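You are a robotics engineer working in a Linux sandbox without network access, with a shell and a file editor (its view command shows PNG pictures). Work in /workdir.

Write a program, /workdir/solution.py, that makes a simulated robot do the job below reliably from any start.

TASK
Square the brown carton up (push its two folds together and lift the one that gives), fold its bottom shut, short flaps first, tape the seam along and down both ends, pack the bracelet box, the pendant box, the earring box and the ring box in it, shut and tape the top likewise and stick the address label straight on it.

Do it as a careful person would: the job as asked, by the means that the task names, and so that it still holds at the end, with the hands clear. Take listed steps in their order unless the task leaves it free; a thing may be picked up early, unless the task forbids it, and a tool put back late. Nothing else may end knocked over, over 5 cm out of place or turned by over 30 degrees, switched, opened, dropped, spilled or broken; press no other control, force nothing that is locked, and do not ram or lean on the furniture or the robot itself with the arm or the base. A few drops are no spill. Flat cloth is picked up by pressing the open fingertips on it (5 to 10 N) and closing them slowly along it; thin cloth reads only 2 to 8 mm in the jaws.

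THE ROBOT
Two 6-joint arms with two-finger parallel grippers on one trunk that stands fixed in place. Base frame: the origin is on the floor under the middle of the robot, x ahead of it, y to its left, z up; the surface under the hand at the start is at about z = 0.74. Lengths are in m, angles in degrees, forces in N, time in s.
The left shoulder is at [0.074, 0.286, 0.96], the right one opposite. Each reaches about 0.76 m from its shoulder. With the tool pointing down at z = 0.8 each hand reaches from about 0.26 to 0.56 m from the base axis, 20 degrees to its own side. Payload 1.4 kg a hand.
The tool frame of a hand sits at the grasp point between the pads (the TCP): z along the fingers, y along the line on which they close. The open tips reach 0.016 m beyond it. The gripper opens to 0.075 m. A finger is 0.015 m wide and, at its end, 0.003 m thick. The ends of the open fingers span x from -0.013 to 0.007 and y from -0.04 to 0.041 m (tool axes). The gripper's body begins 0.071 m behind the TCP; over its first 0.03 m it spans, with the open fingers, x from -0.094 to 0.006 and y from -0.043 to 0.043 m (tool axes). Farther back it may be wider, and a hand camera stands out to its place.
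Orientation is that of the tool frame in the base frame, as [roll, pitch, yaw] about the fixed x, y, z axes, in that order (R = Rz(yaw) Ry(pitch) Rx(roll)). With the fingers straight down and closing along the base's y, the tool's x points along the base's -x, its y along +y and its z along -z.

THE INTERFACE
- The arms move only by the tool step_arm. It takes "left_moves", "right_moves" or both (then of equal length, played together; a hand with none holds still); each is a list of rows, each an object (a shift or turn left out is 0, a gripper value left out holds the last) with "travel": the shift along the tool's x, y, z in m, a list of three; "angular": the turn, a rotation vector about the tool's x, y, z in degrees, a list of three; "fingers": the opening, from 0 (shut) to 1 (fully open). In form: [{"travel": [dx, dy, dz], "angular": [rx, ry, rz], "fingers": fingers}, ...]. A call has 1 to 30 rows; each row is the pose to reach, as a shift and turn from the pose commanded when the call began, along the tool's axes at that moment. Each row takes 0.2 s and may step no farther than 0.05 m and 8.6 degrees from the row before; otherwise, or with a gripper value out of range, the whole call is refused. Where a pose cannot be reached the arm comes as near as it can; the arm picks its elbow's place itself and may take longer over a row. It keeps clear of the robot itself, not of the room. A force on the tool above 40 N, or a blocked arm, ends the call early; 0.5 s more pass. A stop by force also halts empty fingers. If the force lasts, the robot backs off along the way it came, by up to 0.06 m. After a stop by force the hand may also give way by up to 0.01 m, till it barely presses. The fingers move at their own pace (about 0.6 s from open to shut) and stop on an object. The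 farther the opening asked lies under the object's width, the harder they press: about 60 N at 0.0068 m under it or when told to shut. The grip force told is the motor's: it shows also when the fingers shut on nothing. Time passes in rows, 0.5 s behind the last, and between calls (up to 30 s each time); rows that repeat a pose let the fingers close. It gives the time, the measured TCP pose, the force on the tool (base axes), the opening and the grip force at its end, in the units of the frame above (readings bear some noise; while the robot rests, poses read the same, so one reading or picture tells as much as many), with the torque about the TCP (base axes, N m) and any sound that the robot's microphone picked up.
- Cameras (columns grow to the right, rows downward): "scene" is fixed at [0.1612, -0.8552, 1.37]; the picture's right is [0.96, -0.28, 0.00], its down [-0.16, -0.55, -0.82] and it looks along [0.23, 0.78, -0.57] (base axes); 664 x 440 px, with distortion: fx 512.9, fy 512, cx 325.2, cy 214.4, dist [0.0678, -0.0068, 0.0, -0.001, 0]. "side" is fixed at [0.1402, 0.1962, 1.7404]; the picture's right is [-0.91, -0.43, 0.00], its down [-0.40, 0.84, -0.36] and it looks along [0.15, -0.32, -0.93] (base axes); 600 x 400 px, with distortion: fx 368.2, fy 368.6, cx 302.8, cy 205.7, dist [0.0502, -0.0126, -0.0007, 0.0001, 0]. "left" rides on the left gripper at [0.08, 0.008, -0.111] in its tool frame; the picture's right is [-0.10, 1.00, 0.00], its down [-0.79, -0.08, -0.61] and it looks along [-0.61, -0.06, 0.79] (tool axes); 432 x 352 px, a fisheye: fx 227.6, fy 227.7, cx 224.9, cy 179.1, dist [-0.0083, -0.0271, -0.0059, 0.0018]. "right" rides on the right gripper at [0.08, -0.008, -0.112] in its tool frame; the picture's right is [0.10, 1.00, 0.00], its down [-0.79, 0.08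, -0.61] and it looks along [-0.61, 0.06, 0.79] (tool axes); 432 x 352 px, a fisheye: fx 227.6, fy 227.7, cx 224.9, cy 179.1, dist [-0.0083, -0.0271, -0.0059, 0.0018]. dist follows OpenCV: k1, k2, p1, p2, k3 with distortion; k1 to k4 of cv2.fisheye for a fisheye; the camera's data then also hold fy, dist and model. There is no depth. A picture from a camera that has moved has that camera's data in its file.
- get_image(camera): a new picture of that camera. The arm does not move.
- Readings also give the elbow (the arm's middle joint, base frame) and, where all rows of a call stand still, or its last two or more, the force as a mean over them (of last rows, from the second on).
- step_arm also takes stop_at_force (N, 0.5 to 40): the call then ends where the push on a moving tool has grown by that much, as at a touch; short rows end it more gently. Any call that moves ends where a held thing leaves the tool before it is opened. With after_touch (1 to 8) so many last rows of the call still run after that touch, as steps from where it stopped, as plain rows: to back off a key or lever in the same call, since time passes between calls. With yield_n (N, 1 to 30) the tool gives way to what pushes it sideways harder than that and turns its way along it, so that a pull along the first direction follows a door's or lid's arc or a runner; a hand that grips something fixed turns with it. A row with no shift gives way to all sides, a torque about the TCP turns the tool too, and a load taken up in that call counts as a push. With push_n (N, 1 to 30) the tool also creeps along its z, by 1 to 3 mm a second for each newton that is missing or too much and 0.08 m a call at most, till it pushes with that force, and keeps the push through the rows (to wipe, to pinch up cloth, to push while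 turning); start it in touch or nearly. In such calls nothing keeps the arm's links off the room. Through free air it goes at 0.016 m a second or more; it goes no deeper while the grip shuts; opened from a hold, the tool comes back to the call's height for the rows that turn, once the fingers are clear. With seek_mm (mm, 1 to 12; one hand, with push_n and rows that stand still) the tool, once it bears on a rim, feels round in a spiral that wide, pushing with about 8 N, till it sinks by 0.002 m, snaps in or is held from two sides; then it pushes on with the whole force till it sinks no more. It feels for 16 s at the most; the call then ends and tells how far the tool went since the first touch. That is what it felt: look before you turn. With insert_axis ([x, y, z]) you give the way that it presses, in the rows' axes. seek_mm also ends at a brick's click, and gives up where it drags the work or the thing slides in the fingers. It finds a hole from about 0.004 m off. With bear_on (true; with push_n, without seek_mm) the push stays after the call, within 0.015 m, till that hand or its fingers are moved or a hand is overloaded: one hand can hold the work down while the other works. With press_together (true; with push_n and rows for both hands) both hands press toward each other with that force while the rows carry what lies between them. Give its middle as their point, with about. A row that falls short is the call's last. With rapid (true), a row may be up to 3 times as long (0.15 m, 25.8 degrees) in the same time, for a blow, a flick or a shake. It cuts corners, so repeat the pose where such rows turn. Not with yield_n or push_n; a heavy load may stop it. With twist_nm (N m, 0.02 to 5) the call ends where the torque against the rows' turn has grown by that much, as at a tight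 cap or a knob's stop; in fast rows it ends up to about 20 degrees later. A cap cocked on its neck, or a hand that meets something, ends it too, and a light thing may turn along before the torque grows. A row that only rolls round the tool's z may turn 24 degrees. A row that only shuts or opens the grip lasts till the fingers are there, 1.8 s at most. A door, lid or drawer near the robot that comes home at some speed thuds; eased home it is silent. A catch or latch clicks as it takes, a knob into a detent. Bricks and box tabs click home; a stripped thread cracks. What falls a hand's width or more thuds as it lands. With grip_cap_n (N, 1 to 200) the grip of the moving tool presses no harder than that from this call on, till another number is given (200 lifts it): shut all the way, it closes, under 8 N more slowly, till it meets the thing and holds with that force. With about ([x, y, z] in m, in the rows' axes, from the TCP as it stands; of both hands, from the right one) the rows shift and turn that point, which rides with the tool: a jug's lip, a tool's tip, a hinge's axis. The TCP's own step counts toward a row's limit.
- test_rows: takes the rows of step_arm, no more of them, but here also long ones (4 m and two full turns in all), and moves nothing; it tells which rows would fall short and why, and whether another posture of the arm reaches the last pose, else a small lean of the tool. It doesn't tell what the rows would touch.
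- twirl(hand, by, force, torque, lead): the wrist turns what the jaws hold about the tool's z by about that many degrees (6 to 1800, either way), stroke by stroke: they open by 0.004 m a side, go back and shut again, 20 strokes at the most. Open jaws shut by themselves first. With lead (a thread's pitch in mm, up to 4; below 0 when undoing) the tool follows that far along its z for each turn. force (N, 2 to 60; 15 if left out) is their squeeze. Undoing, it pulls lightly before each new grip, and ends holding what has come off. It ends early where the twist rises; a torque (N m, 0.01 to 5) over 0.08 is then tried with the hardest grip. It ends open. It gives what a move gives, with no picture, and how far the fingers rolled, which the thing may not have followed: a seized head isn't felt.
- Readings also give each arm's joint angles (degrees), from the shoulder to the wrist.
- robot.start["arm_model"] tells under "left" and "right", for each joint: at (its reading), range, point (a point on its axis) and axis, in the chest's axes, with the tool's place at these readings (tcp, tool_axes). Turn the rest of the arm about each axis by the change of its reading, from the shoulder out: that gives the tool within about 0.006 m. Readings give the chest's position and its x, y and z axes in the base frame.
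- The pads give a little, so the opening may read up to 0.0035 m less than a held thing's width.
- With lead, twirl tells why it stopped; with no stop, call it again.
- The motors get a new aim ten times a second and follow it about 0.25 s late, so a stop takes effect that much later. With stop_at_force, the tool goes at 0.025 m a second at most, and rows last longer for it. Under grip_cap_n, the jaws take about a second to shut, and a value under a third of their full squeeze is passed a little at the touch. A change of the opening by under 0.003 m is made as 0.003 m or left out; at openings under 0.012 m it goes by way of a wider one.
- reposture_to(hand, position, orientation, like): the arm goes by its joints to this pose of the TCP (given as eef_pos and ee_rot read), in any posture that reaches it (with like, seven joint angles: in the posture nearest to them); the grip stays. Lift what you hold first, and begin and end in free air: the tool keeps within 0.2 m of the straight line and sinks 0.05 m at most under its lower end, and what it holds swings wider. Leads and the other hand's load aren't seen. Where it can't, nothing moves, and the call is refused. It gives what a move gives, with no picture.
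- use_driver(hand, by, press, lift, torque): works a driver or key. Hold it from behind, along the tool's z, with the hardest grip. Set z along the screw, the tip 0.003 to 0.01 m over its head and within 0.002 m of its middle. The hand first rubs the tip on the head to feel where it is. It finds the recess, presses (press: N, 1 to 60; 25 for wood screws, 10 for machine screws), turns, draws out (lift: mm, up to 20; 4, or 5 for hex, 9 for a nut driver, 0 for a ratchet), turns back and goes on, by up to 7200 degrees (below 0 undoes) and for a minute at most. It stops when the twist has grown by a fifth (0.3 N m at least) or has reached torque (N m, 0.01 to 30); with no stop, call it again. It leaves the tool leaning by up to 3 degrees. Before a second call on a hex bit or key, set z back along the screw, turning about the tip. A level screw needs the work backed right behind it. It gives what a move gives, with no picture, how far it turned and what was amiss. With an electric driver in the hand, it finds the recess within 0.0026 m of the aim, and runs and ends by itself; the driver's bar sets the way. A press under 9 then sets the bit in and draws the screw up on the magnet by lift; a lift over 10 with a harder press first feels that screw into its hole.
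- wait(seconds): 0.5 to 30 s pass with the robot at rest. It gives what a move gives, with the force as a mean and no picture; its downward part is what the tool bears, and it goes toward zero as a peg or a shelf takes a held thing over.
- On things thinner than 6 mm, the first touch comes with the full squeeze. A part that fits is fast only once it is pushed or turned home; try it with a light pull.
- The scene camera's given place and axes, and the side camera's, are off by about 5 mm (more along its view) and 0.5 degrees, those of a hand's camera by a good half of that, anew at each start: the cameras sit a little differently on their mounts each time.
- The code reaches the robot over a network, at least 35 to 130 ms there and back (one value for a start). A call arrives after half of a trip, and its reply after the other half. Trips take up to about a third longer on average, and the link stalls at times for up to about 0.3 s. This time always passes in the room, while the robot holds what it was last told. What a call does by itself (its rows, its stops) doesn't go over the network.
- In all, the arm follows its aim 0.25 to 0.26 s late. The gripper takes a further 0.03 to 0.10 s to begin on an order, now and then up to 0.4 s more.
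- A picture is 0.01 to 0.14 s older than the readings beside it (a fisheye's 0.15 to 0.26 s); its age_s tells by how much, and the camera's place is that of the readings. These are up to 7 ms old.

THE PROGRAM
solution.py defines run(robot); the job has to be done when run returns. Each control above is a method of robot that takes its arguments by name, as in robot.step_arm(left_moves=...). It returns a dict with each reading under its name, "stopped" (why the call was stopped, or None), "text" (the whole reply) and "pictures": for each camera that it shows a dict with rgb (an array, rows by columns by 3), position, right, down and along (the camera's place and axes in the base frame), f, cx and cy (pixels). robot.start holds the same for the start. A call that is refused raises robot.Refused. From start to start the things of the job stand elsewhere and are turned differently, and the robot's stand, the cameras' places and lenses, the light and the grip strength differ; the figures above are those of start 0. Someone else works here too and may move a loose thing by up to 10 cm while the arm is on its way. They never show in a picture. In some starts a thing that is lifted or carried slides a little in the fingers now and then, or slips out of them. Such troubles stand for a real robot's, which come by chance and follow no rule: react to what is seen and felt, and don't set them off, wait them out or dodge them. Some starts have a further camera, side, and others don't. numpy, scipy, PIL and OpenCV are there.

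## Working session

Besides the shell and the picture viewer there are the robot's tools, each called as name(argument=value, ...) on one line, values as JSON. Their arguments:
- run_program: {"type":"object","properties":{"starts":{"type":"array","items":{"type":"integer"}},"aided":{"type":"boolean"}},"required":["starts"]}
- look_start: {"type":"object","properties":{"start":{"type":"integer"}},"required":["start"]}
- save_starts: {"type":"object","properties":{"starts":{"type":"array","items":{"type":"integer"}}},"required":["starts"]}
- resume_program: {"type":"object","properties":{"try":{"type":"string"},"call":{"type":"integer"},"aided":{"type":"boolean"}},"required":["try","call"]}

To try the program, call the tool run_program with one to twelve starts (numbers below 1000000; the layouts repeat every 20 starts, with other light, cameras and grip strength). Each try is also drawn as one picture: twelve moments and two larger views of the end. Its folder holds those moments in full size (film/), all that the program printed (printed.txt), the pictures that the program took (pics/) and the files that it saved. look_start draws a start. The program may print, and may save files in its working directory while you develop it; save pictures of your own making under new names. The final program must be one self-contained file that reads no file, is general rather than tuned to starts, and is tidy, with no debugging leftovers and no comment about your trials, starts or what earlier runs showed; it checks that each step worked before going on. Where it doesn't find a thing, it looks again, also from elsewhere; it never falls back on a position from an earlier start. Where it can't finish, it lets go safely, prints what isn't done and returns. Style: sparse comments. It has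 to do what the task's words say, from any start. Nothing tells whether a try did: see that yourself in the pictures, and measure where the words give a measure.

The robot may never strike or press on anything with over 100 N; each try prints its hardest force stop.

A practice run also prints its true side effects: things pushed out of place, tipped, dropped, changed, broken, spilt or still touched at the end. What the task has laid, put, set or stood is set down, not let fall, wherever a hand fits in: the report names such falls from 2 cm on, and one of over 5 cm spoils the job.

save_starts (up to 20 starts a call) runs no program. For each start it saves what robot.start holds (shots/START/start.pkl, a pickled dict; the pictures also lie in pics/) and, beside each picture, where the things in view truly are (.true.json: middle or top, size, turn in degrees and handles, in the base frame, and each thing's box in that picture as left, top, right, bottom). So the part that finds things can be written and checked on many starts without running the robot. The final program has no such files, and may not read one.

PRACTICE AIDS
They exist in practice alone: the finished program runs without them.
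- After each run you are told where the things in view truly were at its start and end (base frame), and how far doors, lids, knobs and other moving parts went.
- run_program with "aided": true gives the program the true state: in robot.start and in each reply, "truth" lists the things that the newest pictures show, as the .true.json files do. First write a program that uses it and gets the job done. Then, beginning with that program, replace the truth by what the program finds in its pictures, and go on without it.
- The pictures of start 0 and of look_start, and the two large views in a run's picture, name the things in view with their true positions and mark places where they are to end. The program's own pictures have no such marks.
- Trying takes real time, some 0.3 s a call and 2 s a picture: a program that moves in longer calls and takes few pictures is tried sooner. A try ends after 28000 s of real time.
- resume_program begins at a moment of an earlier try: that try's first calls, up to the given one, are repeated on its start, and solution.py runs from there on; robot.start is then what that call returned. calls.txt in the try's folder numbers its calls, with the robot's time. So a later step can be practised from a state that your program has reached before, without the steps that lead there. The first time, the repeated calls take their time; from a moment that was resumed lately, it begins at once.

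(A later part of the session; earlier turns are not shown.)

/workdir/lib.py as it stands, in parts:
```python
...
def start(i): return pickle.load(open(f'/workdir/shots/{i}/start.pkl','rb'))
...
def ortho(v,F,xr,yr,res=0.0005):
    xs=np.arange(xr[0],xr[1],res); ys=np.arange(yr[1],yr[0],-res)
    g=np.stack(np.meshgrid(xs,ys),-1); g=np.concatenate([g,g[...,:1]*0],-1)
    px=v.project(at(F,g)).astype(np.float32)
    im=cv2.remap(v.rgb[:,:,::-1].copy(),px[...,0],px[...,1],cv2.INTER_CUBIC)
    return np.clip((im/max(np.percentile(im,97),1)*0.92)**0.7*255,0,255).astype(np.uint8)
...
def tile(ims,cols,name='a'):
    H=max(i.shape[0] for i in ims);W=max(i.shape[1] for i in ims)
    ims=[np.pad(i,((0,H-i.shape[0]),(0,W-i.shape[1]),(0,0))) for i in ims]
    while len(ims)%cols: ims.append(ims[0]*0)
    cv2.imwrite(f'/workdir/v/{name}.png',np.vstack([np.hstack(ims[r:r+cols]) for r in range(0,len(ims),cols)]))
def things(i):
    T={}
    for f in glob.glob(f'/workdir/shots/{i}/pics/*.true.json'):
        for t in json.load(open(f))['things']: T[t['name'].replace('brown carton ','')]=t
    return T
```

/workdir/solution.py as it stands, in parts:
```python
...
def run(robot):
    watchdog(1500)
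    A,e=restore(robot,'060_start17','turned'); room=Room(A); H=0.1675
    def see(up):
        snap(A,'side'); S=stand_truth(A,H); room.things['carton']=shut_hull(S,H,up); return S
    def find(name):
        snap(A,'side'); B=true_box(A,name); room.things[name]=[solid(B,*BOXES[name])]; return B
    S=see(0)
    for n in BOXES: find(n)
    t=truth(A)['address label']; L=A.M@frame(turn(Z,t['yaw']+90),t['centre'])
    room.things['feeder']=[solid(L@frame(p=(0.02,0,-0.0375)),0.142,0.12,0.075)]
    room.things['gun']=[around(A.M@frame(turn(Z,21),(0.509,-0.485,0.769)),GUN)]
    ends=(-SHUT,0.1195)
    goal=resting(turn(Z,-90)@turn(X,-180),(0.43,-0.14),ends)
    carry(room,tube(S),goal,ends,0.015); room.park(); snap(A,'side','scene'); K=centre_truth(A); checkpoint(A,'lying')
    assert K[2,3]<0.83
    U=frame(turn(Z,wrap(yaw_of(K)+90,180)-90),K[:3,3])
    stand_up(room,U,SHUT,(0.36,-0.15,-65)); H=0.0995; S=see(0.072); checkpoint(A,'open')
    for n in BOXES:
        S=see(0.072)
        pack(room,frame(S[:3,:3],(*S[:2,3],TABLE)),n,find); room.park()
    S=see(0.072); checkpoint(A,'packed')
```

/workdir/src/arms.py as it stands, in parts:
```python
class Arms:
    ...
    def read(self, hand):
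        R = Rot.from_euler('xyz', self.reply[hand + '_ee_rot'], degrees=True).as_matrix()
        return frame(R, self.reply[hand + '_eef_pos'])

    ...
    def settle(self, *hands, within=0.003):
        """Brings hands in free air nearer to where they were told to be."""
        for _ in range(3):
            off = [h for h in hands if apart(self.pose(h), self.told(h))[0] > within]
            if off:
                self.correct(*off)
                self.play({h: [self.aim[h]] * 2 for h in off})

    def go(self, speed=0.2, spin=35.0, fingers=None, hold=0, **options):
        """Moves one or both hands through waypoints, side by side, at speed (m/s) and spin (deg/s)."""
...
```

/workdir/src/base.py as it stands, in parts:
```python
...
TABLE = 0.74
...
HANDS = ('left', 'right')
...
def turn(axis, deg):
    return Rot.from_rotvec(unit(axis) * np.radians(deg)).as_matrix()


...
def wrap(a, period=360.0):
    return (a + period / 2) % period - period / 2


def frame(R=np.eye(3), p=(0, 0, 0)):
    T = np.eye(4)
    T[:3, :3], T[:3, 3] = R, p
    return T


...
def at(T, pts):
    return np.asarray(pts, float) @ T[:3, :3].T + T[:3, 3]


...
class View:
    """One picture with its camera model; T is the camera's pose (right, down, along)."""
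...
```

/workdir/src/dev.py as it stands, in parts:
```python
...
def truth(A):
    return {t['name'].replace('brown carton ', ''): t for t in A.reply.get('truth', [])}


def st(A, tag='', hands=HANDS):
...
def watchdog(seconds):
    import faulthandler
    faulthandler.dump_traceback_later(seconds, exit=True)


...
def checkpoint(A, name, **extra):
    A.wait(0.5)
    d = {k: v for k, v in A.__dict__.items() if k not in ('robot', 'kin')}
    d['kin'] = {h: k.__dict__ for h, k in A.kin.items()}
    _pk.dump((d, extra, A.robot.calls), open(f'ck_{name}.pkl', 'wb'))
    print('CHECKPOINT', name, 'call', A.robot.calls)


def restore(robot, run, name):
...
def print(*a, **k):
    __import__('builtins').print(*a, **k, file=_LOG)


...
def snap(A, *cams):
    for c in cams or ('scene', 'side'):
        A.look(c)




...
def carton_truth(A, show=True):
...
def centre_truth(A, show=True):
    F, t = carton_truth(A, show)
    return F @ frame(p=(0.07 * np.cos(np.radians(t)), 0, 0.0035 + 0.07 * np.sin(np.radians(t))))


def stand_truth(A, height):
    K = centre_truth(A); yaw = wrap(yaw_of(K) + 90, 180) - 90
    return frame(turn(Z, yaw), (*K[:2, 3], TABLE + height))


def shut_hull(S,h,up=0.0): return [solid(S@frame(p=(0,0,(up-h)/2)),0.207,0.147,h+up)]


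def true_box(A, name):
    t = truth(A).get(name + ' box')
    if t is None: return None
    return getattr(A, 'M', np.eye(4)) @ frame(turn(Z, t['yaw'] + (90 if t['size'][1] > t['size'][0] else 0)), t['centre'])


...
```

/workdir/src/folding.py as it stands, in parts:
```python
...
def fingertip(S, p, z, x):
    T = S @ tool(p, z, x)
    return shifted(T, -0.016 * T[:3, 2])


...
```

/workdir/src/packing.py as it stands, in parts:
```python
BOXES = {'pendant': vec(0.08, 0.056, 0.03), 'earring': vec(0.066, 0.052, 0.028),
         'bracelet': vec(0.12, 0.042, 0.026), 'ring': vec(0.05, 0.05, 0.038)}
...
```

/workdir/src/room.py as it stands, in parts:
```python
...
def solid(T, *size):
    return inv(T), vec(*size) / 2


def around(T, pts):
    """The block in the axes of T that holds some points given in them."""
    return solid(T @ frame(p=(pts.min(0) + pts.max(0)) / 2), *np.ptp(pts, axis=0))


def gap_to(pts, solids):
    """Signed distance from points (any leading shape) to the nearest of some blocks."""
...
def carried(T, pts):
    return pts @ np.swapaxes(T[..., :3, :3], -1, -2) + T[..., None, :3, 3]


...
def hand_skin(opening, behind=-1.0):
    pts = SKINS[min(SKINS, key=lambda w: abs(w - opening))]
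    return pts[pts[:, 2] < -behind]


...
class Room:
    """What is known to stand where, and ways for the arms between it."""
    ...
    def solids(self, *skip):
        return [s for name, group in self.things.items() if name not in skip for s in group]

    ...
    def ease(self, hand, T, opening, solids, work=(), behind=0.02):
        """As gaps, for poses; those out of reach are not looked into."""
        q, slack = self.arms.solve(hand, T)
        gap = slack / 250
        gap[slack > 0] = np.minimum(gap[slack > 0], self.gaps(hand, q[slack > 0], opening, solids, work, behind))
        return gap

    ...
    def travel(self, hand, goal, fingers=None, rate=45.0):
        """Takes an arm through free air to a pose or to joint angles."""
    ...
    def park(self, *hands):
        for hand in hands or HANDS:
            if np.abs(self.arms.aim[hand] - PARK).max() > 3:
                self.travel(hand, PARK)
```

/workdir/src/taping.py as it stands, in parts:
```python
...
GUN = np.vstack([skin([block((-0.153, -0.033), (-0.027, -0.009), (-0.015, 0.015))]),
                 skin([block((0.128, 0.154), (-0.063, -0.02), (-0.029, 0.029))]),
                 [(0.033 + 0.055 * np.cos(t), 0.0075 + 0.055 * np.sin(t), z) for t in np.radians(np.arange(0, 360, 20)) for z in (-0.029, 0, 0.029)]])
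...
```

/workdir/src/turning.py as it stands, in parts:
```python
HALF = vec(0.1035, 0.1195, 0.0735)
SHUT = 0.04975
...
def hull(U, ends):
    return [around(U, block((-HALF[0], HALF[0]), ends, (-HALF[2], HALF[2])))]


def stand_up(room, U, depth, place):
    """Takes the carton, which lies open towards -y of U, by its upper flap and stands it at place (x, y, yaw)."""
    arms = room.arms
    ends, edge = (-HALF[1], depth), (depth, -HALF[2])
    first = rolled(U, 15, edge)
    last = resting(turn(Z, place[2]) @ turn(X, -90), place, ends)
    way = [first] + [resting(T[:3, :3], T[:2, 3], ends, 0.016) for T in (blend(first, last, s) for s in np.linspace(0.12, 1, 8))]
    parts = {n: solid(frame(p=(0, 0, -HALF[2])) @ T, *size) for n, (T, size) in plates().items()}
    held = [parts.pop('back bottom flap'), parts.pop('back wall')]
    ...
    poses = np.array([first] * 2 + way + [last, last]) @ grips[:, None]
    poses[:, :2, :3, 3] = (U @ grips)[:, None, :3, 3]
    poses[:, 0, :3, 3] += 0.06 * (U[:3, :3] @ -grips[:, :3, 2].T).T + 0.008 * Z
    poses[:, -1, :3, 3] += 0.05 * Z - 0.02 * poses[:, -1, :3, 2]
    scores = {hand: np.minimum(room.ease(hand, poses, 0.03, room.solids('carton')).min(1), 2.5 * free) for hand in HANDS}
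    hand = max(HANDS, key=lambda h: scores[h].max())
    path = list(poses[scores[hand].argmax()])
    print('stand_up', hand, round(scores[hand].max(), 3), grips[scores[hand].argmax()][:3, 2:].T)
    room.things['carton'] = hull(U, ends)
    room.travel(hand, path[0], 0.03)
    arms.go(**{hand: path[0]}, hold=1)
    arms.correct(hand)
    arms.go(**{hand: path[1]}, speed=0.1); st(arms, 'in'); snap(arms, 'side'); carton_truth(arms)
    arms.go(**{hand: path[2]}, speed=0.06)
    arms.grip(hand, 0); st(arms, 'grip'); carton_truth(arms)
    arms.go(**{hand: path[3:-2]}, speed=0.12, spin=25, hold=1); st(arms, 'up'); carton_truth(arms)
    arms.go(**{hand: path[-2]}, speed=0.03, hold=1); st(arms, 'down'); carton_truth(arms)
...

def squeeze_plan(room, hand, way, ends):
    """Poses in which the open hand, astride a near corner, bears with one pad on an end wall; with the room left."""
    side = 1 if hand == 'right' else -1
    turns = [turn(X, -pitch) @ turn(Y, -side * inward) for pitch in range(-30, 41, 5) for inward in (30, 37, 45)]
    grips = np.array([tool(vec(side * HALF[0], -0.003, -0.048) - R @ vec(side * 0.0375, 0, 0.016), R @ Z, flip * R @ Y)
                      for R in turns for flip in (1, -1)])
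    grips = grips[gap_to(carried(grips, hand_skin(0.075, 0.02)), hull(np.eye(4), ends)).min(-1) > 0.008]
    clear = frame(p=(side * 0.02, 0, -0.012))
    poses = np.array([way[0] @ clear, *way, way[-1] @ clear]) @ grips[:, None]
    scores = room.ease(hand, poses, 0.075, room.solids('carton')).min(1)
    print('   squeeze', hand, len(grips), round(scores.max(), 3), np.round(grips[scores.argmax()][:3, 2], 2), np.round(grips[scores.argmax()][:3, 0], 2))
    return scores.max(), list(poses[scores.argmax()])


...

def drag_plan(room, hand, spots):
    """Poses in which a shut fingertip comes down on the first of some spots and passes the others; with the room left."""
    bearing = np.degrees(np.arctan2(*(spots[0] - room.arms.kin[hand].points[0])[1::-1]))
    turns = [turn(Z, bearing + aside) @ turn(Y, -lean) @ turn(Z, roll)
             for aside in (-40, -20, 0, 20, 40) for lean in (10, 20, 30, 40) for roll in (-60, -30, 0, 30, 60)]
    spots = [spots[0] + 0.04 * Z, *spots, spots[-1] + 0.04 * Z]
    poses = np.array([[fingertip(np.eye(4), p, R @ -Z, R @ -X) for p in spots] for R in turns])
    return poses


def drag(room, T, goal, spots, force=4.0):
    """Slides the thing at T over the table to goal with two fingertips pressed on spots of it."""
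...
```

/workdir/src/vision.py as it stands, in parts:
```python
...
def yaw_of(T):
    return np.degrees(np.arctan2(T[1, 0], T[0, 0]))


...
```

```bash
cd /workdir && cat lib.py | head -60; cat src/vision.py src/survey.py; python3 - <<'E'
import json,glob
t=json.load(open(glob.glob('shots/17/pics/*side.true.json')[0]))
print(type(t)); 
for x in (t if isinstance(t,list) else t.get('things',t)): print(x)
E
```

```text
import pickle, json, glob, os, sys
for _p in ('base','arms','vision','room','carton','dev'): exec(open(f'/workdir/src/{_p}.py').read())
def start(i): return pickle.load(open(f'/workdir/shots/{i}/start.pkl','rb'))
def loadview(f):
    d=json.load(open(f[:-4]+'.json')); d['rgb']=cv2.imread(f)[:,:,::-1]; return View(d)
_s=start(0)
KIN={h:Kinematics(_s['arm_model'][h],vec(0,0,0.96)) for h in HANDS}
def ik(h,T): return KIN[h].solve(T)
import builtins; P=builtins.print
def ortho(v,F,xr,yr,res=0.0005):
    xs=np.arange(xr[0],xr[1],res); ys=np.arange(yr[1],yr[0],-res)
    g=np.stack(np.meshgrid(xs,ys),-1); g=np.concatenate([g,g[...,:1]*0],-1)
    px=v.project(at(F,g)).astype(np.float32)
    im=cv2.remap(v.rgb[:,:,::-1].copy(),px[...,0],px[...,1],cv2.INTER_CUBIC)
    return np.clip((im/max(np.percentile(im,97),1)*0.92)**0.7*255,0,255).astype(np.uint8)
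def grid(im,xr,yr,res=0.0005,step=0.02):
    o=im.copy()
    for x in np.arange(np.ceil(xr[0]/step)*step,xr[1],step):
        c=int(round((x-xr[0])/res)); cv2.line(o,(c,0),(c,im.shape[0]),(255,255,0),1); cv2.putText(im,f'{x*100:.0f}',(c+2,12),0,0.4,(0,255,255)); cv2.putText(o,f'{x*100:.0f}',(c+2,12),0,0.4,(0,255,255))
    for y in np.arange(np.ceil(yr[0]/step)*step,yr[1],step):
        r=int(round((yr[1]-y)/res)); cv2.line(o,(0,r),(im.shape[1],r),(255,255,0),1); cv2.putText(im,f'{y*100:.0f}',(2,r-2),0,0.4,(0,255,255)); cv2.putText(o,f'{y*100:.0f}',(2,r-2),0,0.4,(0,255,255))
    return cv2.addWeighted(im,0.75,o,0.25,0)
def tile(ims,cols,name='a'):
    H=max(i.shape[0] for i in ims);W=max(i.shape[1] for i in ims)
    ims=[np.pad(i,((0,H-i.shape[0]),(0,W-i.shape[1]),(0,0))) for i in ims]
    while len(ims)%cols: ims.append(ims[0]*0)
    cv2.imwrite(f'/workdir/v/{name}.png',np.vstack([np.hstack(ims[r:r+cols]) for r in range(0,len(ims),cols)]))
def things(i):
    T={}
    for f in glob.glob(f'/workdir/shots/{i}/pics/*.true.json'):
        for t in json.load(open(f))['things']: T[t['name'].replace('brown carton ','')]=t
    return T
def bilinear(image, px):
    m = px.astype(np.float32)
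    return cv2.remap(image, m[..., 0], m[..., 1], cv2.INTER_LINEAR, borderMode=cv2.BORDER_CONSTANT, borderValue=np.nan)


def nudge(T, d):
    """T shifted by d[:3] (m) and turned by d[3:] (degrees) about its own origin."""
    return frame(Rot.from_rotvec(d[3:], degrees=True).as_matrix() @ T[:3, :3], T[:3, 3] + d[:3])


def block(x, y, z):
    return np.array([(a, b, c) for a in x for b in y for c in z], float)


def hand_shape(opening):
    """Convex pieces of a hand in its tool frame."""
    pieces = [block((-0.094, 0.007), (-0.045, 0.045), (-0.1, -0.071)),
              block((-0.075, -0.014), (-0.03, 0.03), (-0.21, -0.1)),
              block((0.068, 0.103), (-0.02, 0.02), (-0.142, -0.105)),
              block((-0.015, 0.07), (-0.012, 0.012), (-0.145, -0.125))]
    for side in (-1, 1):
        y = lambda thick: side * (opening / 2 + vec(0, thick))
        pieces.append(np.vstack([block((-0.006, 0.007), y(0.003), (0.016,)), block((-0.056, 0.007), y(0.028), (-0.05,))]))
        pieces.append(block((-0.094, 0.007), side * (opening / 2 + vec(-0.015, 0.028)), (-0.072, -0.05)))
    return pieces


def silhouette(view, pieces, grow=0):
    mask = np.zeros(view.rgb.shape[:2], np.uint8)
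    for piece in pieces:
        s = np.linspace(0, 1, 5)[:, None, None, None]
        pts = (s * piece[:, None] + (1 - s) * piece[None]).reshape(-1, 3)
        local = at(inv(view.T), pts)
        pts = pts[local[:, 2] > 0.25 * np.linalg.norm(local, axis=1)]
        if len(pts) > 2:
            cv2.fillConvexPoly(mask, cv2.convexHull(np.round(view.project(pts)).astype(np.int32)), 1)
    return cv2.dilate(mask, np.ones((2 * grow + 1,) * 2, np.uint8)) > 0


def robot_mask(arms, view):
    """Pixels that the robot hides, or that lie outside a fisheye's circle."""
    pieces = []
    for hand, (q, opening) in view.hands.items():
        kin = arms.kin[hand]
        if hand == view.name:
            shape = hand_shape(opening)
            pieces += [at(view.T @ inv(arms.mount[hand]), p) for p in shape[:2] + shape[4:]]
            continue
        pieces += [at(kin.forward(q), p) for p in hand_shape(opening)]
        joints = kin.joint_places(q)
        cube = block(*[(-0.042, 0.042)] * 3)
        pieces += [np.vstack([a + cube, b + cube]) for a, b in zip(joints, joints[1:])]
    mask = silhouette(view, pieces, 4)
    if view.fisheye:
        v, u = np.indices(mask.shape)
        mask |= np.hypot((u - view.c[0]) / view.f[0], (v - view.c[1]) / view.f[1]) > 0.97
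    return mask


def brownness(arms, view):
    rgb = cv2.GaussianBlur(view.rgb.astype(np.float32), (0, 0), 0.6)
    image = rgb[..., 0] - rgb[..., 2]
    image[robot_mask(arms, view)] = np.nan
    return image


def samples(segments, step=0.006):
    pts, dirs = [], []
    for p, q in np.asarray(segments, float):
        n = max(1, int(np.linalg.norm(q - p) / step))
        pts.append(p + np.outer((np.arange(n) + 0.5) / n, q - p))
        dirs.append(np.tile(unit(q - p), (n, 1)))
    return np.vstack(pts), np.vstack(dirs)


def find_edges(image, px, normals, reach):
    """Where the image falls most steeply along each normal, and by how much."""
    s = np.arange(-reach - 1, reach + 1.01, 0.5)
    profile = bilinear(image, px[:, None] + normals[:, None] * s[None, :, None])
    fall = np.nan_to_num(profile[:, :-4] - profile[:, 4:])
    k, i = np.clip(fall.argmax(1), 1, fall.shape[1] - 2), np.arange(len(px))
    a, b, c = fall[i, k - 1], fall[i, k], fall[i, k + 1]
    shift = s[k + 2] + 0.25 * np.clip((a - c) / np.minimum(a - 2 * b + c, -1e-6), -2, 2)
    return px + normals * shift[:, None], b * (a != 0) * (c != 0)


def locate_camera(view, image, pts, dirs, reaches=(30, 20, 12, 7, 4, 3)):
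    """Corrects a camera's pose from a known anticlockwise outline; returns it, its information and the share found."""
    d, scale = np.zeros(6), vec(0.02, 0.02, 0.02, 5, 5, 5)
    for reach in reaches:
        px = view.project(pts, nudge(view.T, d))
        t = view.project(pts + 0.001 * dirs, nudge(view.T, d)) - px
        normals = np.column_stack([-t[:, 1], t[:, 0]]) / np.linalg.norm(t, axis=1, keepdims=True)
        found, strength = find_edges(image, px, normals, reach)
        ok = strength > max(3, 0.3 * np.percentile(strength, 80))
        miss = lambda d: np.r_[((view.project(pts[ok], nudge(view.T, d)) - found[ok]) * normals[ok]).sum(1), 0.5 * d / scale]
        fit = least_squares(miss, d, loss='soft_l1' if reach > 7 else 'cauchy', f_scale=max(reach / 8, 0.5),
                            x_scale=scale, max_nfev=15)
        d = fit.x
    return nudge(view.T, d), fit.jac.T @ fit.jac, np.sum(np.abs(fit.fun[:-6]) < 1) / len(pts)


def flat_outline():
    corners = [(-0.0975, -0.119), (0.2385, -0.119), (0.2385, -0.05), (0.2415, -0.046), (0.2415, 0.046), (0.2385, 0.05),
               (0.2385, 0.119), (-0.0975, 0.119), (-0.0975, 0.05), (-0.1005, 0.044), (-0.1005, -0.044), (-0.0975, -0.05)]
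    segments = [((*p, 0), (*q, 0)) for p, q in zip(corners, corners[1:] + corners[:1]) if np.hypot(*np.subtract(p, q)) > 0.02]
    pts, dirs = samples(segments)
    pts[:, 2] = np.interp(pts[:, 0], (-0.1, 0.04), (0.0065, 0.0115))
    return pts, dirs


def on_table(x, y, yaw):
    return frame(turn(Z, yaw), (x, y, TABLE))


def yaw_of(T):
    return np.degrees(np.arctan2(T[1, 0], T[0, 0]))


def twist(A, B):
    return np.r_[A[:3, 3] - B[:3, 3], rotvec(A[:3, :3] @ B[:3, :3].T)]


def calibrate(arms, sightings, flat):
    """Joint offsets, camera places and the flat carton's pose that best explain the cameras' poses relative to it."""
    names = list(HANDS) + list(arms.fixed)
    spread = np.r_[0.05, 0.05, 10, [0.7, 0.7, 0.7, 3, 3, 3] * 2, [0.002] * 3 + [0.3] * 3, [0.002] * 3 + [0.3] * 3,
                   ([0.005] * 3 + [0.5] * 3) * len(arms.fixed)]
    weights = []
    for name, q, _, information in sightings:
        noise = np.linalg.inv(information) * 2 + np.diag(vec(0.001, 0.001, 0.001, 0.1, 0.1, 0.1) ** 2)
        if name in HANDS:
            T, J = arms.kin[name].jacobian(q)
            J[:3] += np.cross(J[3:].T, T[:3, :3] @ arms.mount[name][:3, 3]).T
            J[:3] *= np.pi / 180
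            noise += J @ np.diag(vec(0.1, 0.15, 0.15, 0.3, 0.3, 0.5) ** 2) @ J.T
        weights.append(np.linalg.cholesky(np.linalg.inv(noise)).T)

    def unpack(x):
        x = x * spread
        cameras = {n: nudge(arms.given[n], x[15 + 6 * i:21 + 6 * i]) for i, n in enumerate(names)}
        return on_table(*(x[:3] + (*flat[:2, 3], yaw_of(flat)))), dict(left=x[3:9], right=x[9:15]), cameras

    def miss(x):
        carton, offset, cameras = unpack(x)
        errors = []
        for (name, q, seen, _), W in zip(sightings, weights):
            T = arms.kin[name].forward(q + offset[name]) @ cameras[name] if name in HANDS else cameras[name]
            errors.append(W @ twist(T, carton @ seen))
        return np.r_[np.concatenate(errors), x]

    rough = least_squares(miss, np.zeros(len(spread)), loss='soft_l1', f_scale=2.0, max_nfev=6)
    fit = least_squares(miss, rough.x, loss='cauchy', f_scale=3.0, max_nfev=20)
    flat, offset, cameras = unpack(fit.x)
    for hand in HANDS:
        arms.aim[hand] = arms.aim[hand] + offset[hand] - arms.offset[hand]
        arms.offset[hand], arms.mount[hand] = offset[hand], cameras[hand]
    arms.fixed = {c: cameras[c] for c in arms.fixed}
    return flat, np.sqrt((fit.fun[:6 * len(sightings)].reshape(-1, 6) ** 2).mean(1))


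HAND_POINTS = np.vstack(hand_shape(0.075))


def survey_postures(arms, hand, flat, count=7):
    """Varied postures, high above the table, from which the hand's camera sees the flat carton."""
    kin, side = arms.kin[hand], 1 if hand == 'left' else -1
    view = View(arms.robot.start['pictures'][hand])
    view.name, view.hands, view.T = hand, {hand: (None, 0.075)}, arms.mount[hand]
    hidden = robot_mask(arms, view)
    rim = at(flat, flat_outline()[0][::6])
    bearing = rim.mean(0) - kin.points[0]
    bearing = -side * np.degrees(np.arctan2(bearing[1], bearing[0]))
    rng, good = np.random.default_rng(0), []
    for _ in range(2500):
        q = rng.uniform((bearing - 35, -5, 50, 15, 50, -85), (bearing + 15, 55, 120, 82, 130, 85))
        T = kin.forward(q)
        pts = at(T, HAND_POINTS)
        if not 0.875 < pts[:, 2].min() < 0.97 or pts[:, 0].min() < 0.17 or pts[:, 0].max() > flat[0, 3] + 0.17:
            continue
        u, v = view.project(rim, T @ arms.mount[hand]).astype(int).T
        inside = (u > 15) & (u < hidden.shape[1] - 15) & (v > 15) & (v < hidden.shape[0] - 15)
        seen = np.sum(~hidden[v[inside], u[inside]]) / len(rim)
        good.append((seen - 0.5 * np.linalg.norm(at(T, arms.mount[hand][:3, 3]) - rim.mean(0)), q))
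    pool = np.array([q for _, q in sorted(good, key=lambda g: -g[0])[:max(count, len(good) // 5)]])
    chosen = [pool[0]]
    for _ in range(count - 1):
        gap = np.min([np.linalg.norm((pool - q) / vec(15, 20, 25, 20, 20, 50), axis=1) for q in chosen], axis=0)
        chosen.append(pool[gap.argmax()])
    return sorted(chosen, key=lambda q: q[5])


def survey(arms, flat):
    """Calibrates arms and cameras on the flat carton; returns its pose."""
    arms.swing(left=PARK, right=PARK, fingers=0.075)
    views = [arms.look(camera) for camera in arms.fixed]
    for hand in HANDS:
        for q in survey_postures(arms, hand, flat):
            arms.swing(**{hand: q}, hold=1)
            views.append(arms.look(hand))
            arms.learn(hand)
        arms.swing(**{hand: PARK})
    images = [brownness(arms, view) for view in views]
    readings = [v.hands[v.name][0] - arms.offset[v.name] if v.name in HANDS else None for v in views]
    pts, dirs = flat_outline()
    for reaches, least in (((30, 20, 12, 7, 4, 3), 0.6), ((12, 7, 4, 3), 0.5)):
        sightings = []
        for view, image, q in zip(views, images, readings):
            name = view.name
            view.T = arms.fixed[name] if q is None else arms.kin[name].forward(q + arms.offset[name]) @ arms.mount[name]
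            T, information, share = locate_camera(view, image, at(flat, pts), dirs @ flat[:3, :3].T, reaches)
            print(name, round(share, 2), np.round(twist(T, view.T) * vec(1e3, 1e3, 1e3, 1, 1, 1), 1))
            if share > least and apart(T, view.T)[0] < 0.05:
                sightings.append((name, q, inv(flat) @ T, information))
        flat, misfit = calibrate(arms, sightings, flat)
        print('misfit', np.round(misfit, 1), '\noffset', arms.offset, '\nflat', flat[:3, 3], yaw_of(flat))
    return flat
<class 'dict'>
{'name': 'brown carton', 'centre': [0.468, -0.131, 0.742], 'size': [0.2, 0.096, 0.004], 'yaw': -91.0, 'tilt': 0, 'foot_top_z': [0.74, 0.743]}
{'name': 'bracelet box', 'centre': [0.666, -0.05, 0.753], 'size': [0.12, 0.042, 0.026], 'yaw': 44.0, 'tilt': 0, 'foot_top_z': [0.74, 0.766], 'box': [202, 183, 248, 207]}
{'name': 'brown carton inside', 'top': [0.426, -0.131, 0.813], 'size': [0.188, 0.128], 'yaw': -91.0}
{'name': 'pendant box', 'centre': [0.543, 0.116, 0.755], 'size': [0.056, 0.08, 0.03], 'yaw': 130.0, 'tilt': 0, 'foot_top_z': [0.74, 0.77], 'box': [208, 254, 242, 281]}
{'name': 'earring box', 'centre': [0.398, 0.126, 0.754], 'size': [0.052, 0.066, 0.028], 'yaw': -22.0, 'tilt': 0, 'foot_top_z': [0.74, 0.768], 'box': [252, 284, 286, 318]}
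{'name': 'ring box', 'centre': [0.356, 0.236, 0.759], 'size': [0.05, 0.05, 0.038], 'yaw': -83.0, 'tilt': 0, 'foot_top_z': [0.74, 0.778], 'box': [242, 335, 271, 366]}
{'name': 'address label', 'centre': [0.639, 0.101, 0.815], 'size': [0.06, 0.1, 0.0], 'yaw': -88.0, 'tilt': 0, 'foot_top_z': [0.814, 0.816], 'box': [170, 216, 217, 255]}
{'name': 'brown carton front bottom flap', 'centre': [0.384, -0.13, 0.742], 'handles': [[0.358, -0.097, 0.742]], 'moves': 'turns', 'axis': [0.02, 1.0, 0.0], 'pivot': [0.42, -0.131, 0.742], 'now': 0.0, 'shut_open': [90.0, 0.0], 'box': [297, 205, 357, 261]}
{'name': 'brown carton left bottom flap', 'centre': [0.389, -0.1, 0.748], 'handles': [[0.361, -0.122, 0.749]], 'moves': 'turns', 'axis': [-0.02, -1.0, 0.03], 'pivot': [0.424, -0.101, 0.748], 'now': 0.0, 'shut_open': [90.0, 0.0], 'box': [296, 207, 345, 260]}
{'name': 'brown carton back bottom flap', 'centre': [0.382, -0.27, 0.751], 'handles': [[0.355, -0.302, 0.751]], 'moves': 'turns', 'axis': [-0.02, -1.0, 0.0], 'pivot': [0.418, -0.271, 0.751], 'now': 0.0, 'shut_open': [90.0, 0.0], 'box': [326, 159, 383, 218]}
{'name': 'care box', 'centre': [0.475, 0.455, 0.755], 'size': [0.2, 0.26, 0.03], 'yaw': -90.0, 'tilt': 0, 'foot_top_z': [0.74, 0.77], 'box': [80, 335, 232, 414]}
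{'name': 'brown carton left wall', 'centre': [0.469, -0.101, 0.748], 'moves': 'turns', 'axis': [-1.0, 0.02, 0.0], 'pivot': [0.468, -0.171, 0.749], 'now': 2.0, 'shut_open': [90.0, 0.0], 'box': [267, 189, 323, 247]}
{'name': 'brown carton right bottom flap', 'centre': [0.386, -0.3, 0.744], 'handles': [[0.359, -0.277, 0.743]], 'moves': 'turns', 'axis': [0.02, 1.0, -0.03], 'pivot': [0.421, -0.301, 0.744], 'now': -0.0, 'shut_open': [90.0, 0.0]}
{'name': 'brown carton back wall', 'centre': [0.466, -0.271, 0.751], 'moves': 'turns', 'axis': [-1.0, 0.02, 0.0], 'pivot': [0.465, -0.371, 0.749], 'now': 178.0, 'shut_open': [90.0, 0.0], 'box': [295, 174, 342, 207]}
{'name': 'brown carton right wall', 'centre': [0.466, -0.302, 0.744], 'moves': 'turns', 'axis': [-1.0, 0.02, 0.0], 'pivot': [0.467, -0.231, 0.743], 'now': 2.0, 'shut_open': [90.0, 0.0]}
{'name': 'brown carton left top flap', 'centre': [0.549, -0.103, 0.748], 'handles': [[0.576, -0.103, 0.748]], 'moves': 'turns', 'axis': [0.02, 1.0, -0.03], 'pivot': [0.513, -0.102, 0.748], 'now': 0.0, 'shut_open': [90.0, 0.0], 'box': [247, 178, 295, 228]}
```

```bash
cd /workdir && cat > maps.py <<'E'
exec(open('lib.py').read())
ims=[]; xr=(0.1,0.8); yr=(-0.65,0.45); res=0.003
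for i in range(20):
    s=start(i); v=View(s['pictures']['side']); T=things(i)
    im=ortho(v,frame(p=(0,0,TABLE)),xr,yr,res)
    px=lambda p:np.round([(p[...,0]-xr[0])/res,(yr[1]-p[...,1])/res]).T.astype(np.int32)
    def rect(F,x,y,c): cv2.polylines(im,[px(at(F,[(x[0],y[0],0),(x[1],y[0],0),(x[1],y[1],0),(x[0],y[1],0)]))],True,c,1)
    for n,c in (('bracelet box',(255,255,0)),('pendant box',(255,0,0)),('earring box',(255,255,255)),('ring box',(0,0,255))):
        t=T[n]; rect(frame(turn(Z,t['yaw']),t['centre']),(-t['size'][0]/2,t['size'][0]/2),(-t['size'][1]/2,t['size'][1]/2),c)
    t=T['address label']; rect(frame(turn(Z,t['yaw']+90),t['centre']),(-0.05,0.092),(-.06,.06),(255,0,255))
    S=frame(turn(Z,-40),(0.38,-0.17,0)); rect(S,(-.104,.104),(-.074,.074),(0,255,0)); rect(S,(-.104,.104),(.074,.244),(0,255,255))
    cv2.putText(im,str(i),(5,20),0,0.7,(0,255,0),2); ims.append(im)
    P(i,np.round(t['centre'],2)[:2],t['yaw']+90,'carton',T['brown carton']['centre'][:2],T['brown carton']['yaw'])
tile(ims,7)
E
python3 maps.py
```

```text
0 [0.5  0.12] 10.0 carton [0.32, -0.175] -82.0
1 [0.6  0.13] 11.0 carton [0.479, -0.097] -118.0
2 [0.48 0.14] -4.0 carton [0.318, -0.079] -108.0
3 [0.53 0.1 ] 19.0 carton [0.355, -0.157] -97.0
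4 [0.53 0.01] 7.0 carton [0.361, -0.134] -99.0Traceback (most recent call last):
  File "/workdir/maps.py", line 13, in <module>
    P(i,np.round(t['centre'],2)[:2],t['yaw']+90,'carton',T['brown carton']['centre'][:2],T['brown carton']['yaw'])
                                                         ~^^^^^^^^^^^^^^^^
KeyError: 'brown carton'
```

View /workdir/v/a.png

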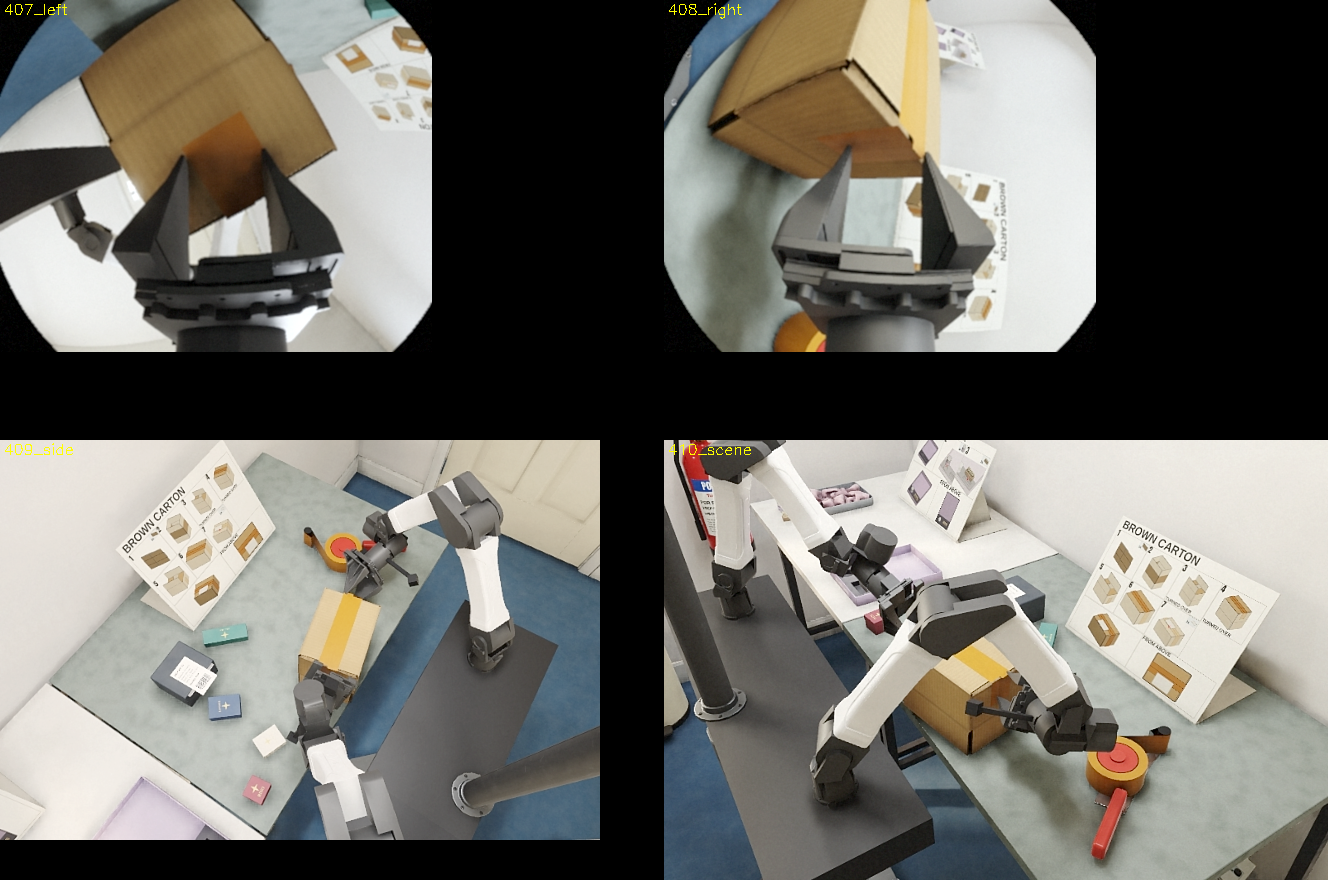

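```bash
cd /workdir && sed -i "s/,'carton',T\['brown carton'\].*$/,end=' | ')/" maps.py && python3 maps.py
```

```text
0 [0.5  0.12] 10.0 | 1 [0.6  0.13] 11.0 | 2 [0.48 0.14] -4.0 | 3 [0.53 0.1 ] 19.0 | 4 [0.53 0.01] 7.0 | 5 [0.62 0.13] 30.0 | 6 [0.6  0.18] 0.0 | 7 [0.5  0.06] 0.0 | 8 [0.55 0.04] 0.0 | 9 [0.48 0.2 ] 2.0 | 10 [0.51 0.01] -4.0 | 11 [0.55 0.04] 0.0 | 12 [0.5 0.2] -2.0 | 13 [0.45 0.14] 0.0 | 14 [0.49 0.08] -20.0 | 15 [0.49 0.19] -19.0 | 16 [0.5  0.04] 0.0 | 17 [0.64 0.1 ] 2.0 | 18 [0.51 0.22] -2.0 | 19 [0.62 0.12] 7.0 | 
```

View /workdir/v/a.png

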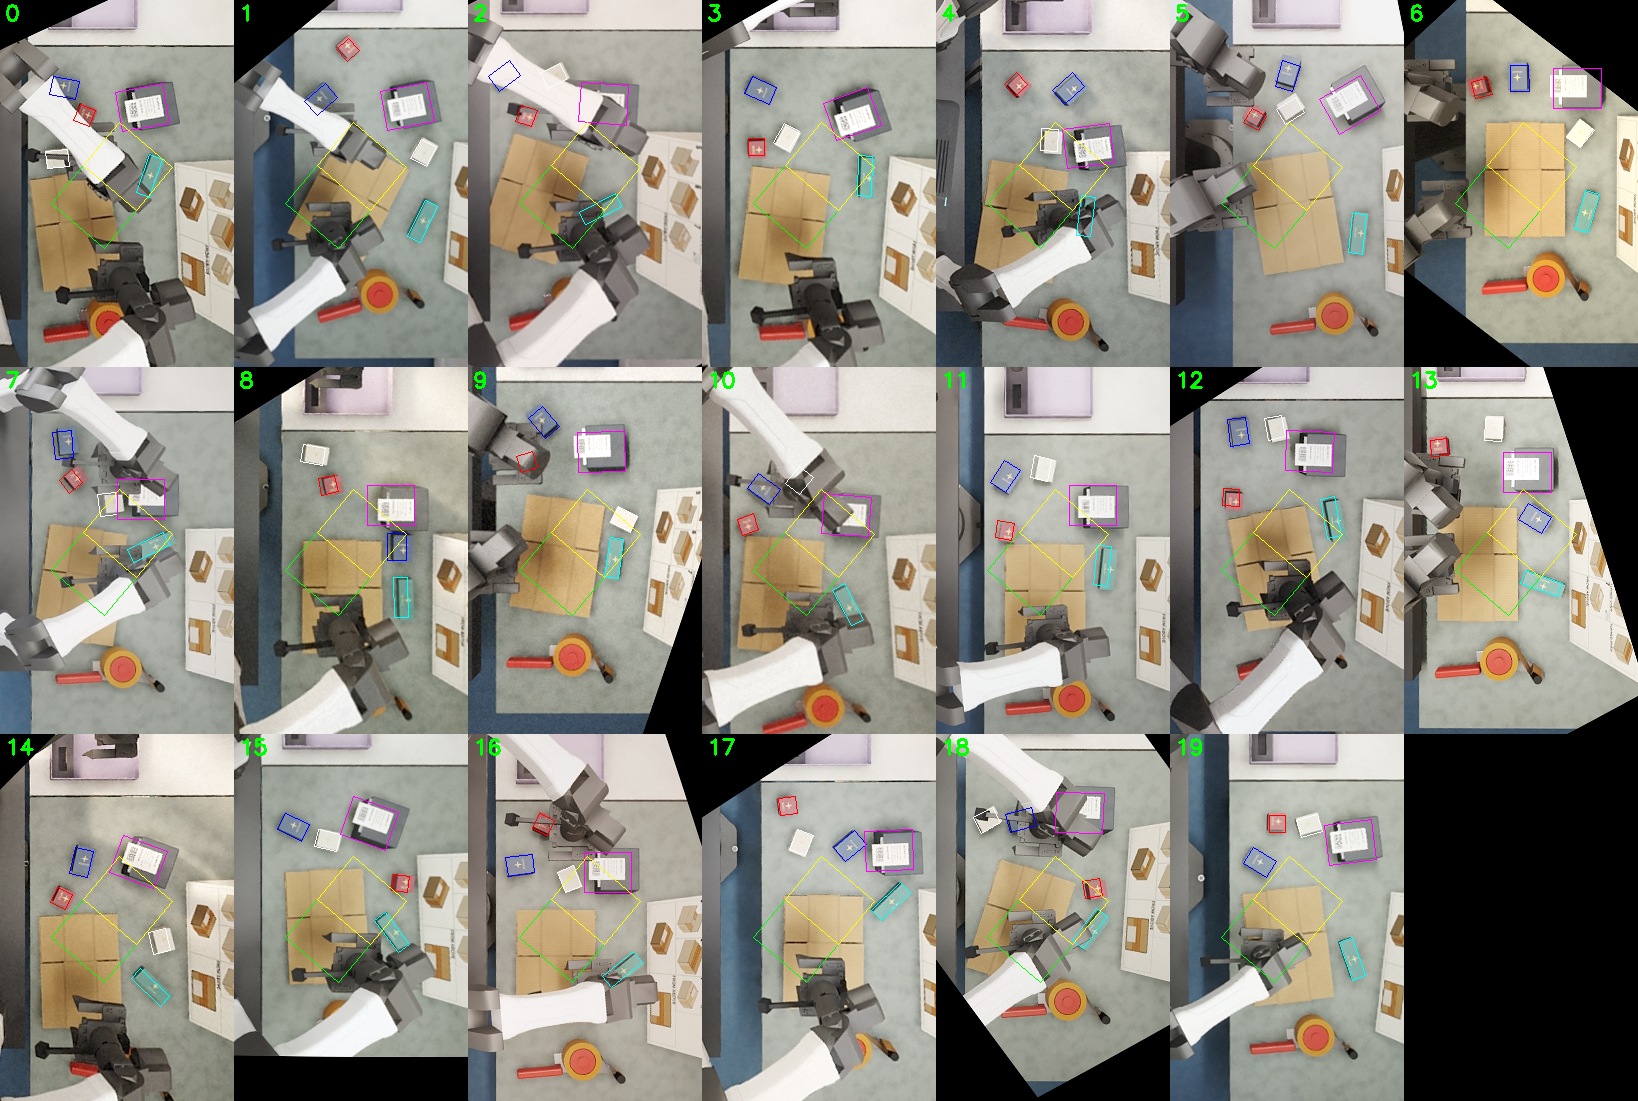

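```bash
cd /workdir && python3 - <<'E'
s=open('src/turning.py').read()
a=s.index('def squeeze_plan'); b=s.index('def drag_plan')
new='''def tip_plan(room, hand, S):
    """Poses in which two fingertips, high on the far wall, tip the standing carton over its near edge; with the room left."""
    height = S[2, 3] - TABLE
    pivot = frame(p=(0, -HALF[2], -height))
    spots = [at(S, (0, HALF[2] + 0.025, -0.02))] + [at(S @ pivot @ frame(turn(X, a)), (0, 2 * HALF[2], height - 0.02)) for a in range(0, 49, 12)]
    turns = [S[:3, :3] @ turn(X, -lean) for lean in (35, 45, 55, 65, 75)]
    poses = np.array([[fingertip(np.eye(4), p, R @ -Z, side * R @ Y) for p in spots] for R in turns for side in (1, -1)])
    gaps = np.minimum(room.ease(hand, poses, 0.075, room.solids('carton')).min(1),
                      gap_to(carried(poses[:, 1], hand_skin(0.075, 0.02)), room.things['carton']).min(-1))
    print('   tip', hand, np.round(gaps, 3))
    return gaps.max(), list(poses[gaps.argmax()])


def tip_over(room, S):
    arms = room.arms
    plans = {hand: tip_plan(room, hand, S) for hand in HANDS}
    hand = max(HANDS, key=lambda h: plans[h][0])
    path = plans[hand][1]
    room.travel(hand, path[0], 0.075)
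    arms.go(**{hand: path[0]}, hold=1)
    arms.settle(hand)
    for T in path[1:]:
        arms.go(**{hand: T}, speed=0.06, hold=1); st(arms, 'tip', [hand]); carton_truth(arms)
    room.things['carton'] = [solid(S @ frame(p=(0, -0.16, -0.09)), 0.24, 0.2, 0.16)]
    room.park(hand)


'''
s=s[:a]+new+s[b:]
open('src/turning.py','w').write(s)
E
cat > src/x.py <<'E'
def run(robot):
    watchdog(1500)
    A,e=restore(robot,'060_start17','turned'); room=Room(A); H=0.1675
    def see(up):
        snap(A,'side'); S=stand_truth(A,H); room.things['carton']=shut_hull(S,H,up); return S
    def find(name):
        snap(A,'side'); B=true_box(A,name); room.things[name]=[solid(B,*BOXES[name])]; return B
    def see(up,near):
        snap(A,'side'); S=stand_truth(A,H); S=frame(turn(Z,near+wrap(yaw_of(S)+90-near,180)-90),S[:3,3]) if 0 else S
        room.things['carton']=shut_hull(S,H,up); return S
    S=see(0,0)
    for n in BOXES: find(n)
    t=truth(A)['address label']; L=A.M@frame(turn(Z,t['yaw']+90),t['centre'])
    room.things['feeder']=[solid(L@frame(p=(0.02,0,-0.0375)),0.142,0.12,0.075)]
    room.things['gun']=[around(A.M@frame(turn(Z,21),(0.509,-0.485,0.769)),GUN)]
    drag(room,S,frame(turn(Z,-35),(0.42,-0.13,S[2,3])),[(-0.06,0.0,0.002),(0.06,0.0,0.002)]); S=see(0,0)
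    drag(room,S,frame(turn(Z,-1),(0.44,-0.07,S[2,3])),[(-0.05,0.05,0.002),(0.05,-0.05,0.002)]); S=see(0,0); room.park(); S=see(0,0)
    if yaw_of(S)<-90: S=S@frame(turn(Z,180))
    tip_over(room,S); snap(A,'side','scene'); K=centre_truth(A); checkpoint(A,'lying')
    assert K[2,3]<0.83
    U=frame(turn(Z,wrap(yaw_of(K)-180,180)+180),K[:3,3])
    stand_up(room,U,SHUT,(0.42,-0.15,-180)); H=0.0995; S=see(0.072,0); checkpoint(A,'open')
E
cat > t.py <<'E'
exec(open('lib.py').read())
for p in ('turning','folding','taping','packing'): exec(open(f'src/{p}.py').read())
class R0: start=start(0); Refused=Exception
A,e=restore(R0,'060_start17','turned'); room=Room(A); print=P
for x,y,yaw in ((.42,-.07,0),(.36,-.07,0),(.42,-.07,-15),(.42,0,0)):
    S=frame(turn(Z,yaw),(x,y,TABLE+.1675)); room.things['carton']=shut_hull(S,.1675)
    for h in HANDS: tip_plan(room,h,S)
src=open('src/turning.py').read(); src=src[src.index('def stand_up'):src.index("    room.things['carton'] = hull(U, ends)")]
exec(src)
for x,y,yaw in ((.42,-.27,180),(.36,-.27,180),(.42,-.2,180),(.39,-.27,165)):
  for place in ((.40,-.15,-180),(.38,-.15,-150),(.36,-.15,-125),(.36,-.15,-245),(.38,-.15,-215),(.38,-.15,-270)):
    P(x,y,yaw,place,end=' '); stand_up(room,frame(turn(Z,yaw),(x,y,TABLE+.0735)),SHUT,place)
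E
python3 t.py
```

```text
   tip left [-0.048 -0.064  0.034 -0.074  0.034 -0.092  0.036 -0.12   0.038 -0.16 ]
   tip right [-0.209 -0.364 -0.3   -0.441 -0.387 -0.509 -0.466 -0.566 -0.532 -0.608]
   tip left [ 0.033 -0.085  0.034 -0.094  0.034 -0.111  0.036 -0.137  0.038 -0.172]
   tip right [-0.153 -0.247 -0.191 -0.321 -0.265 -0.387 -0.34  -0.441 -0.404 -0.481]
   tip left [-0.065  0.003  0.019 -0.002  0.034 -0.015  0.036 -0.043  0.038 -0.096]
   tip right [-0.308 -0.5   -0.416 -0.589 -0.517 -0.665 -0.606 -0.726 -0.68  -0.769]
   tip left [ 0.033 -0.036  0.034 -0.043  0.034 -0.059  0.036 -0.089  0.038 -0.136]
   tip right [-0.4   -0.586 -0.508 -0.674 -0.608 -0.751 -0.698 -0.814 -0.773 -0.859]
0.42 -0.27 180 (0.4, -0.15, -180) stand_up right 0.028 [[-0.766   0.6428  0.    ]
 [ 0.     -0.104   0.0717]]
0.42 -0.27 180 (0.38, -0.15, -150) stand_up right 0.028 [[-0.766   0.6428  0.    ]
 [ 0.     -0.104   0.0717]]
0.42 -0.27 180 (0.36, -0.15, -125) stand_up right 0.028 [[-0.766   0.6428  0.    ]
 [ 0.     -0.104   0.0717]]
0.42 -0.27 180 (0.36, -0.15, -245) stand_up left 0.054 [[-0.5     0.866   0.    ]
 [ 0.     -0.104   0.0717]]
0.42 -0.27 180 (0.38, -0.15, -215) stand_up left 0.034 [[-0.6428  0.766   0.    ]
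 [ 0.     -0.104   0.0717]]
0.42 -0.27 180 (0.38, -0.15, -270) stand_up left 0.061 [[-0.5     0.866   0.    ]
 [-0.015  -0.104   0.0717]]
0.36 -0.27 180 (0.4, -0.15, -180) stand_up right 0.01 [[-0.766   0.6428  0.    ]
 [-0.015  -0.104   0.0717]]
0.36 -0.27 180 (0.38, -0.15, -150) stand_up right 0.01 [[-0.766   0.6428  0.    ]
 [-0.015  -0.104   0.0717]]
0.36 -0.27 180 (0.36, -0.15, -125) stand_up right 0.01 [[-0.766   0.6428  0.    ]
 [-0.015  -0.104   0.0717]]
0.36 -0.27 180 (0.36, -0.15, -245) stand_up left 0.017 [[-0.5     0.866   0.    ]
 [-0.015  -0.104   0.0717]]
0.36 -0.27 180 (0.38, -0.15, -215) stand_up right 0.01 [[-0.766   0.6428  0.    ]
 [-0.015  -0.104   0.0717]]
0.36 -0.27 180 (0.38, -0.15, -270) stand_up left 0.026 [[-0.5     0.866   0.    ]
 [-0.03   -0.104   0.0717]]
0.42 -0.2 180 (0.4, -0.15, -180) stand_up right -0.022 [[-0.866   0.5     0.    ]
 [ 0.06   -0.104   0.0717]]
0.42 -0.2 180 (0.38, -0.15, -150) stand_up right -0.022 [[-0.866   0.5     0.    ]
 [ 0.06   -0.104   0.0717]]
0.42 -0.2 180 (0.36, -0.15, -125) stand_up right -0.022 [[-0.866   0.5     0.    ]
 [ 0.06   -0.104   0.0717]]
0.42 -0.2 180 (0.36, -0.15, -245) stand_up left 0.055 [[-0.5     0.866   0.    ]
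 [ 0.     -0.104   0.0717]]
0.42 -0.2 180 (0.38, -0.15, -215) stand_up left 0.035 [[-0.6428  0.766   0.    ]
 [ 0.     -0.104   0.0717]]
0.42 -0.2 180 (0.38, -0.15, -270) stand_up left 0.061 [[-0.5     0.866   0.    ]
 [-0.015  -0.104   0.0717]]
0.39 -0.27 165 (0.4, -0.15, -180) stand_up left -0.036 [[-0.866   0.5     0.    ]
 [ 0.06   -0.104   0.0717]]
0.39 -0.27 165 (0.38, -0.15, -150) stand_up right -0.08 [[-0.866   0.5     0.    ]
 [ 0.06   -0.104   0.0717]]
0.39 -0.27 165 (0.36, -0.15, -125) stand_up right -0.08 [[-0.866   0.5     0.    ]
 [ 0.06   -0.104   0.0717]]
0.39 -0.27 165 (0.36, -0.15, -245) stand_up left 0.072 [[-0.342   0.9397  0.    ]
 [ 0.045  -0.104   0.0717]]
0.39 -0.27 165 (0.38, -0.15, -215) stand_up left 0.046 [[-0.6428  0.766   0.    ]
 [ 0.     -0.104   0.0717]]
0.39 -0.27 165 (0.38, -0.15, -270) stand_up left 0.07 [[-0.342   0.9397  0.    ]
 [ 0.045  -0.104   0.0717]]
```

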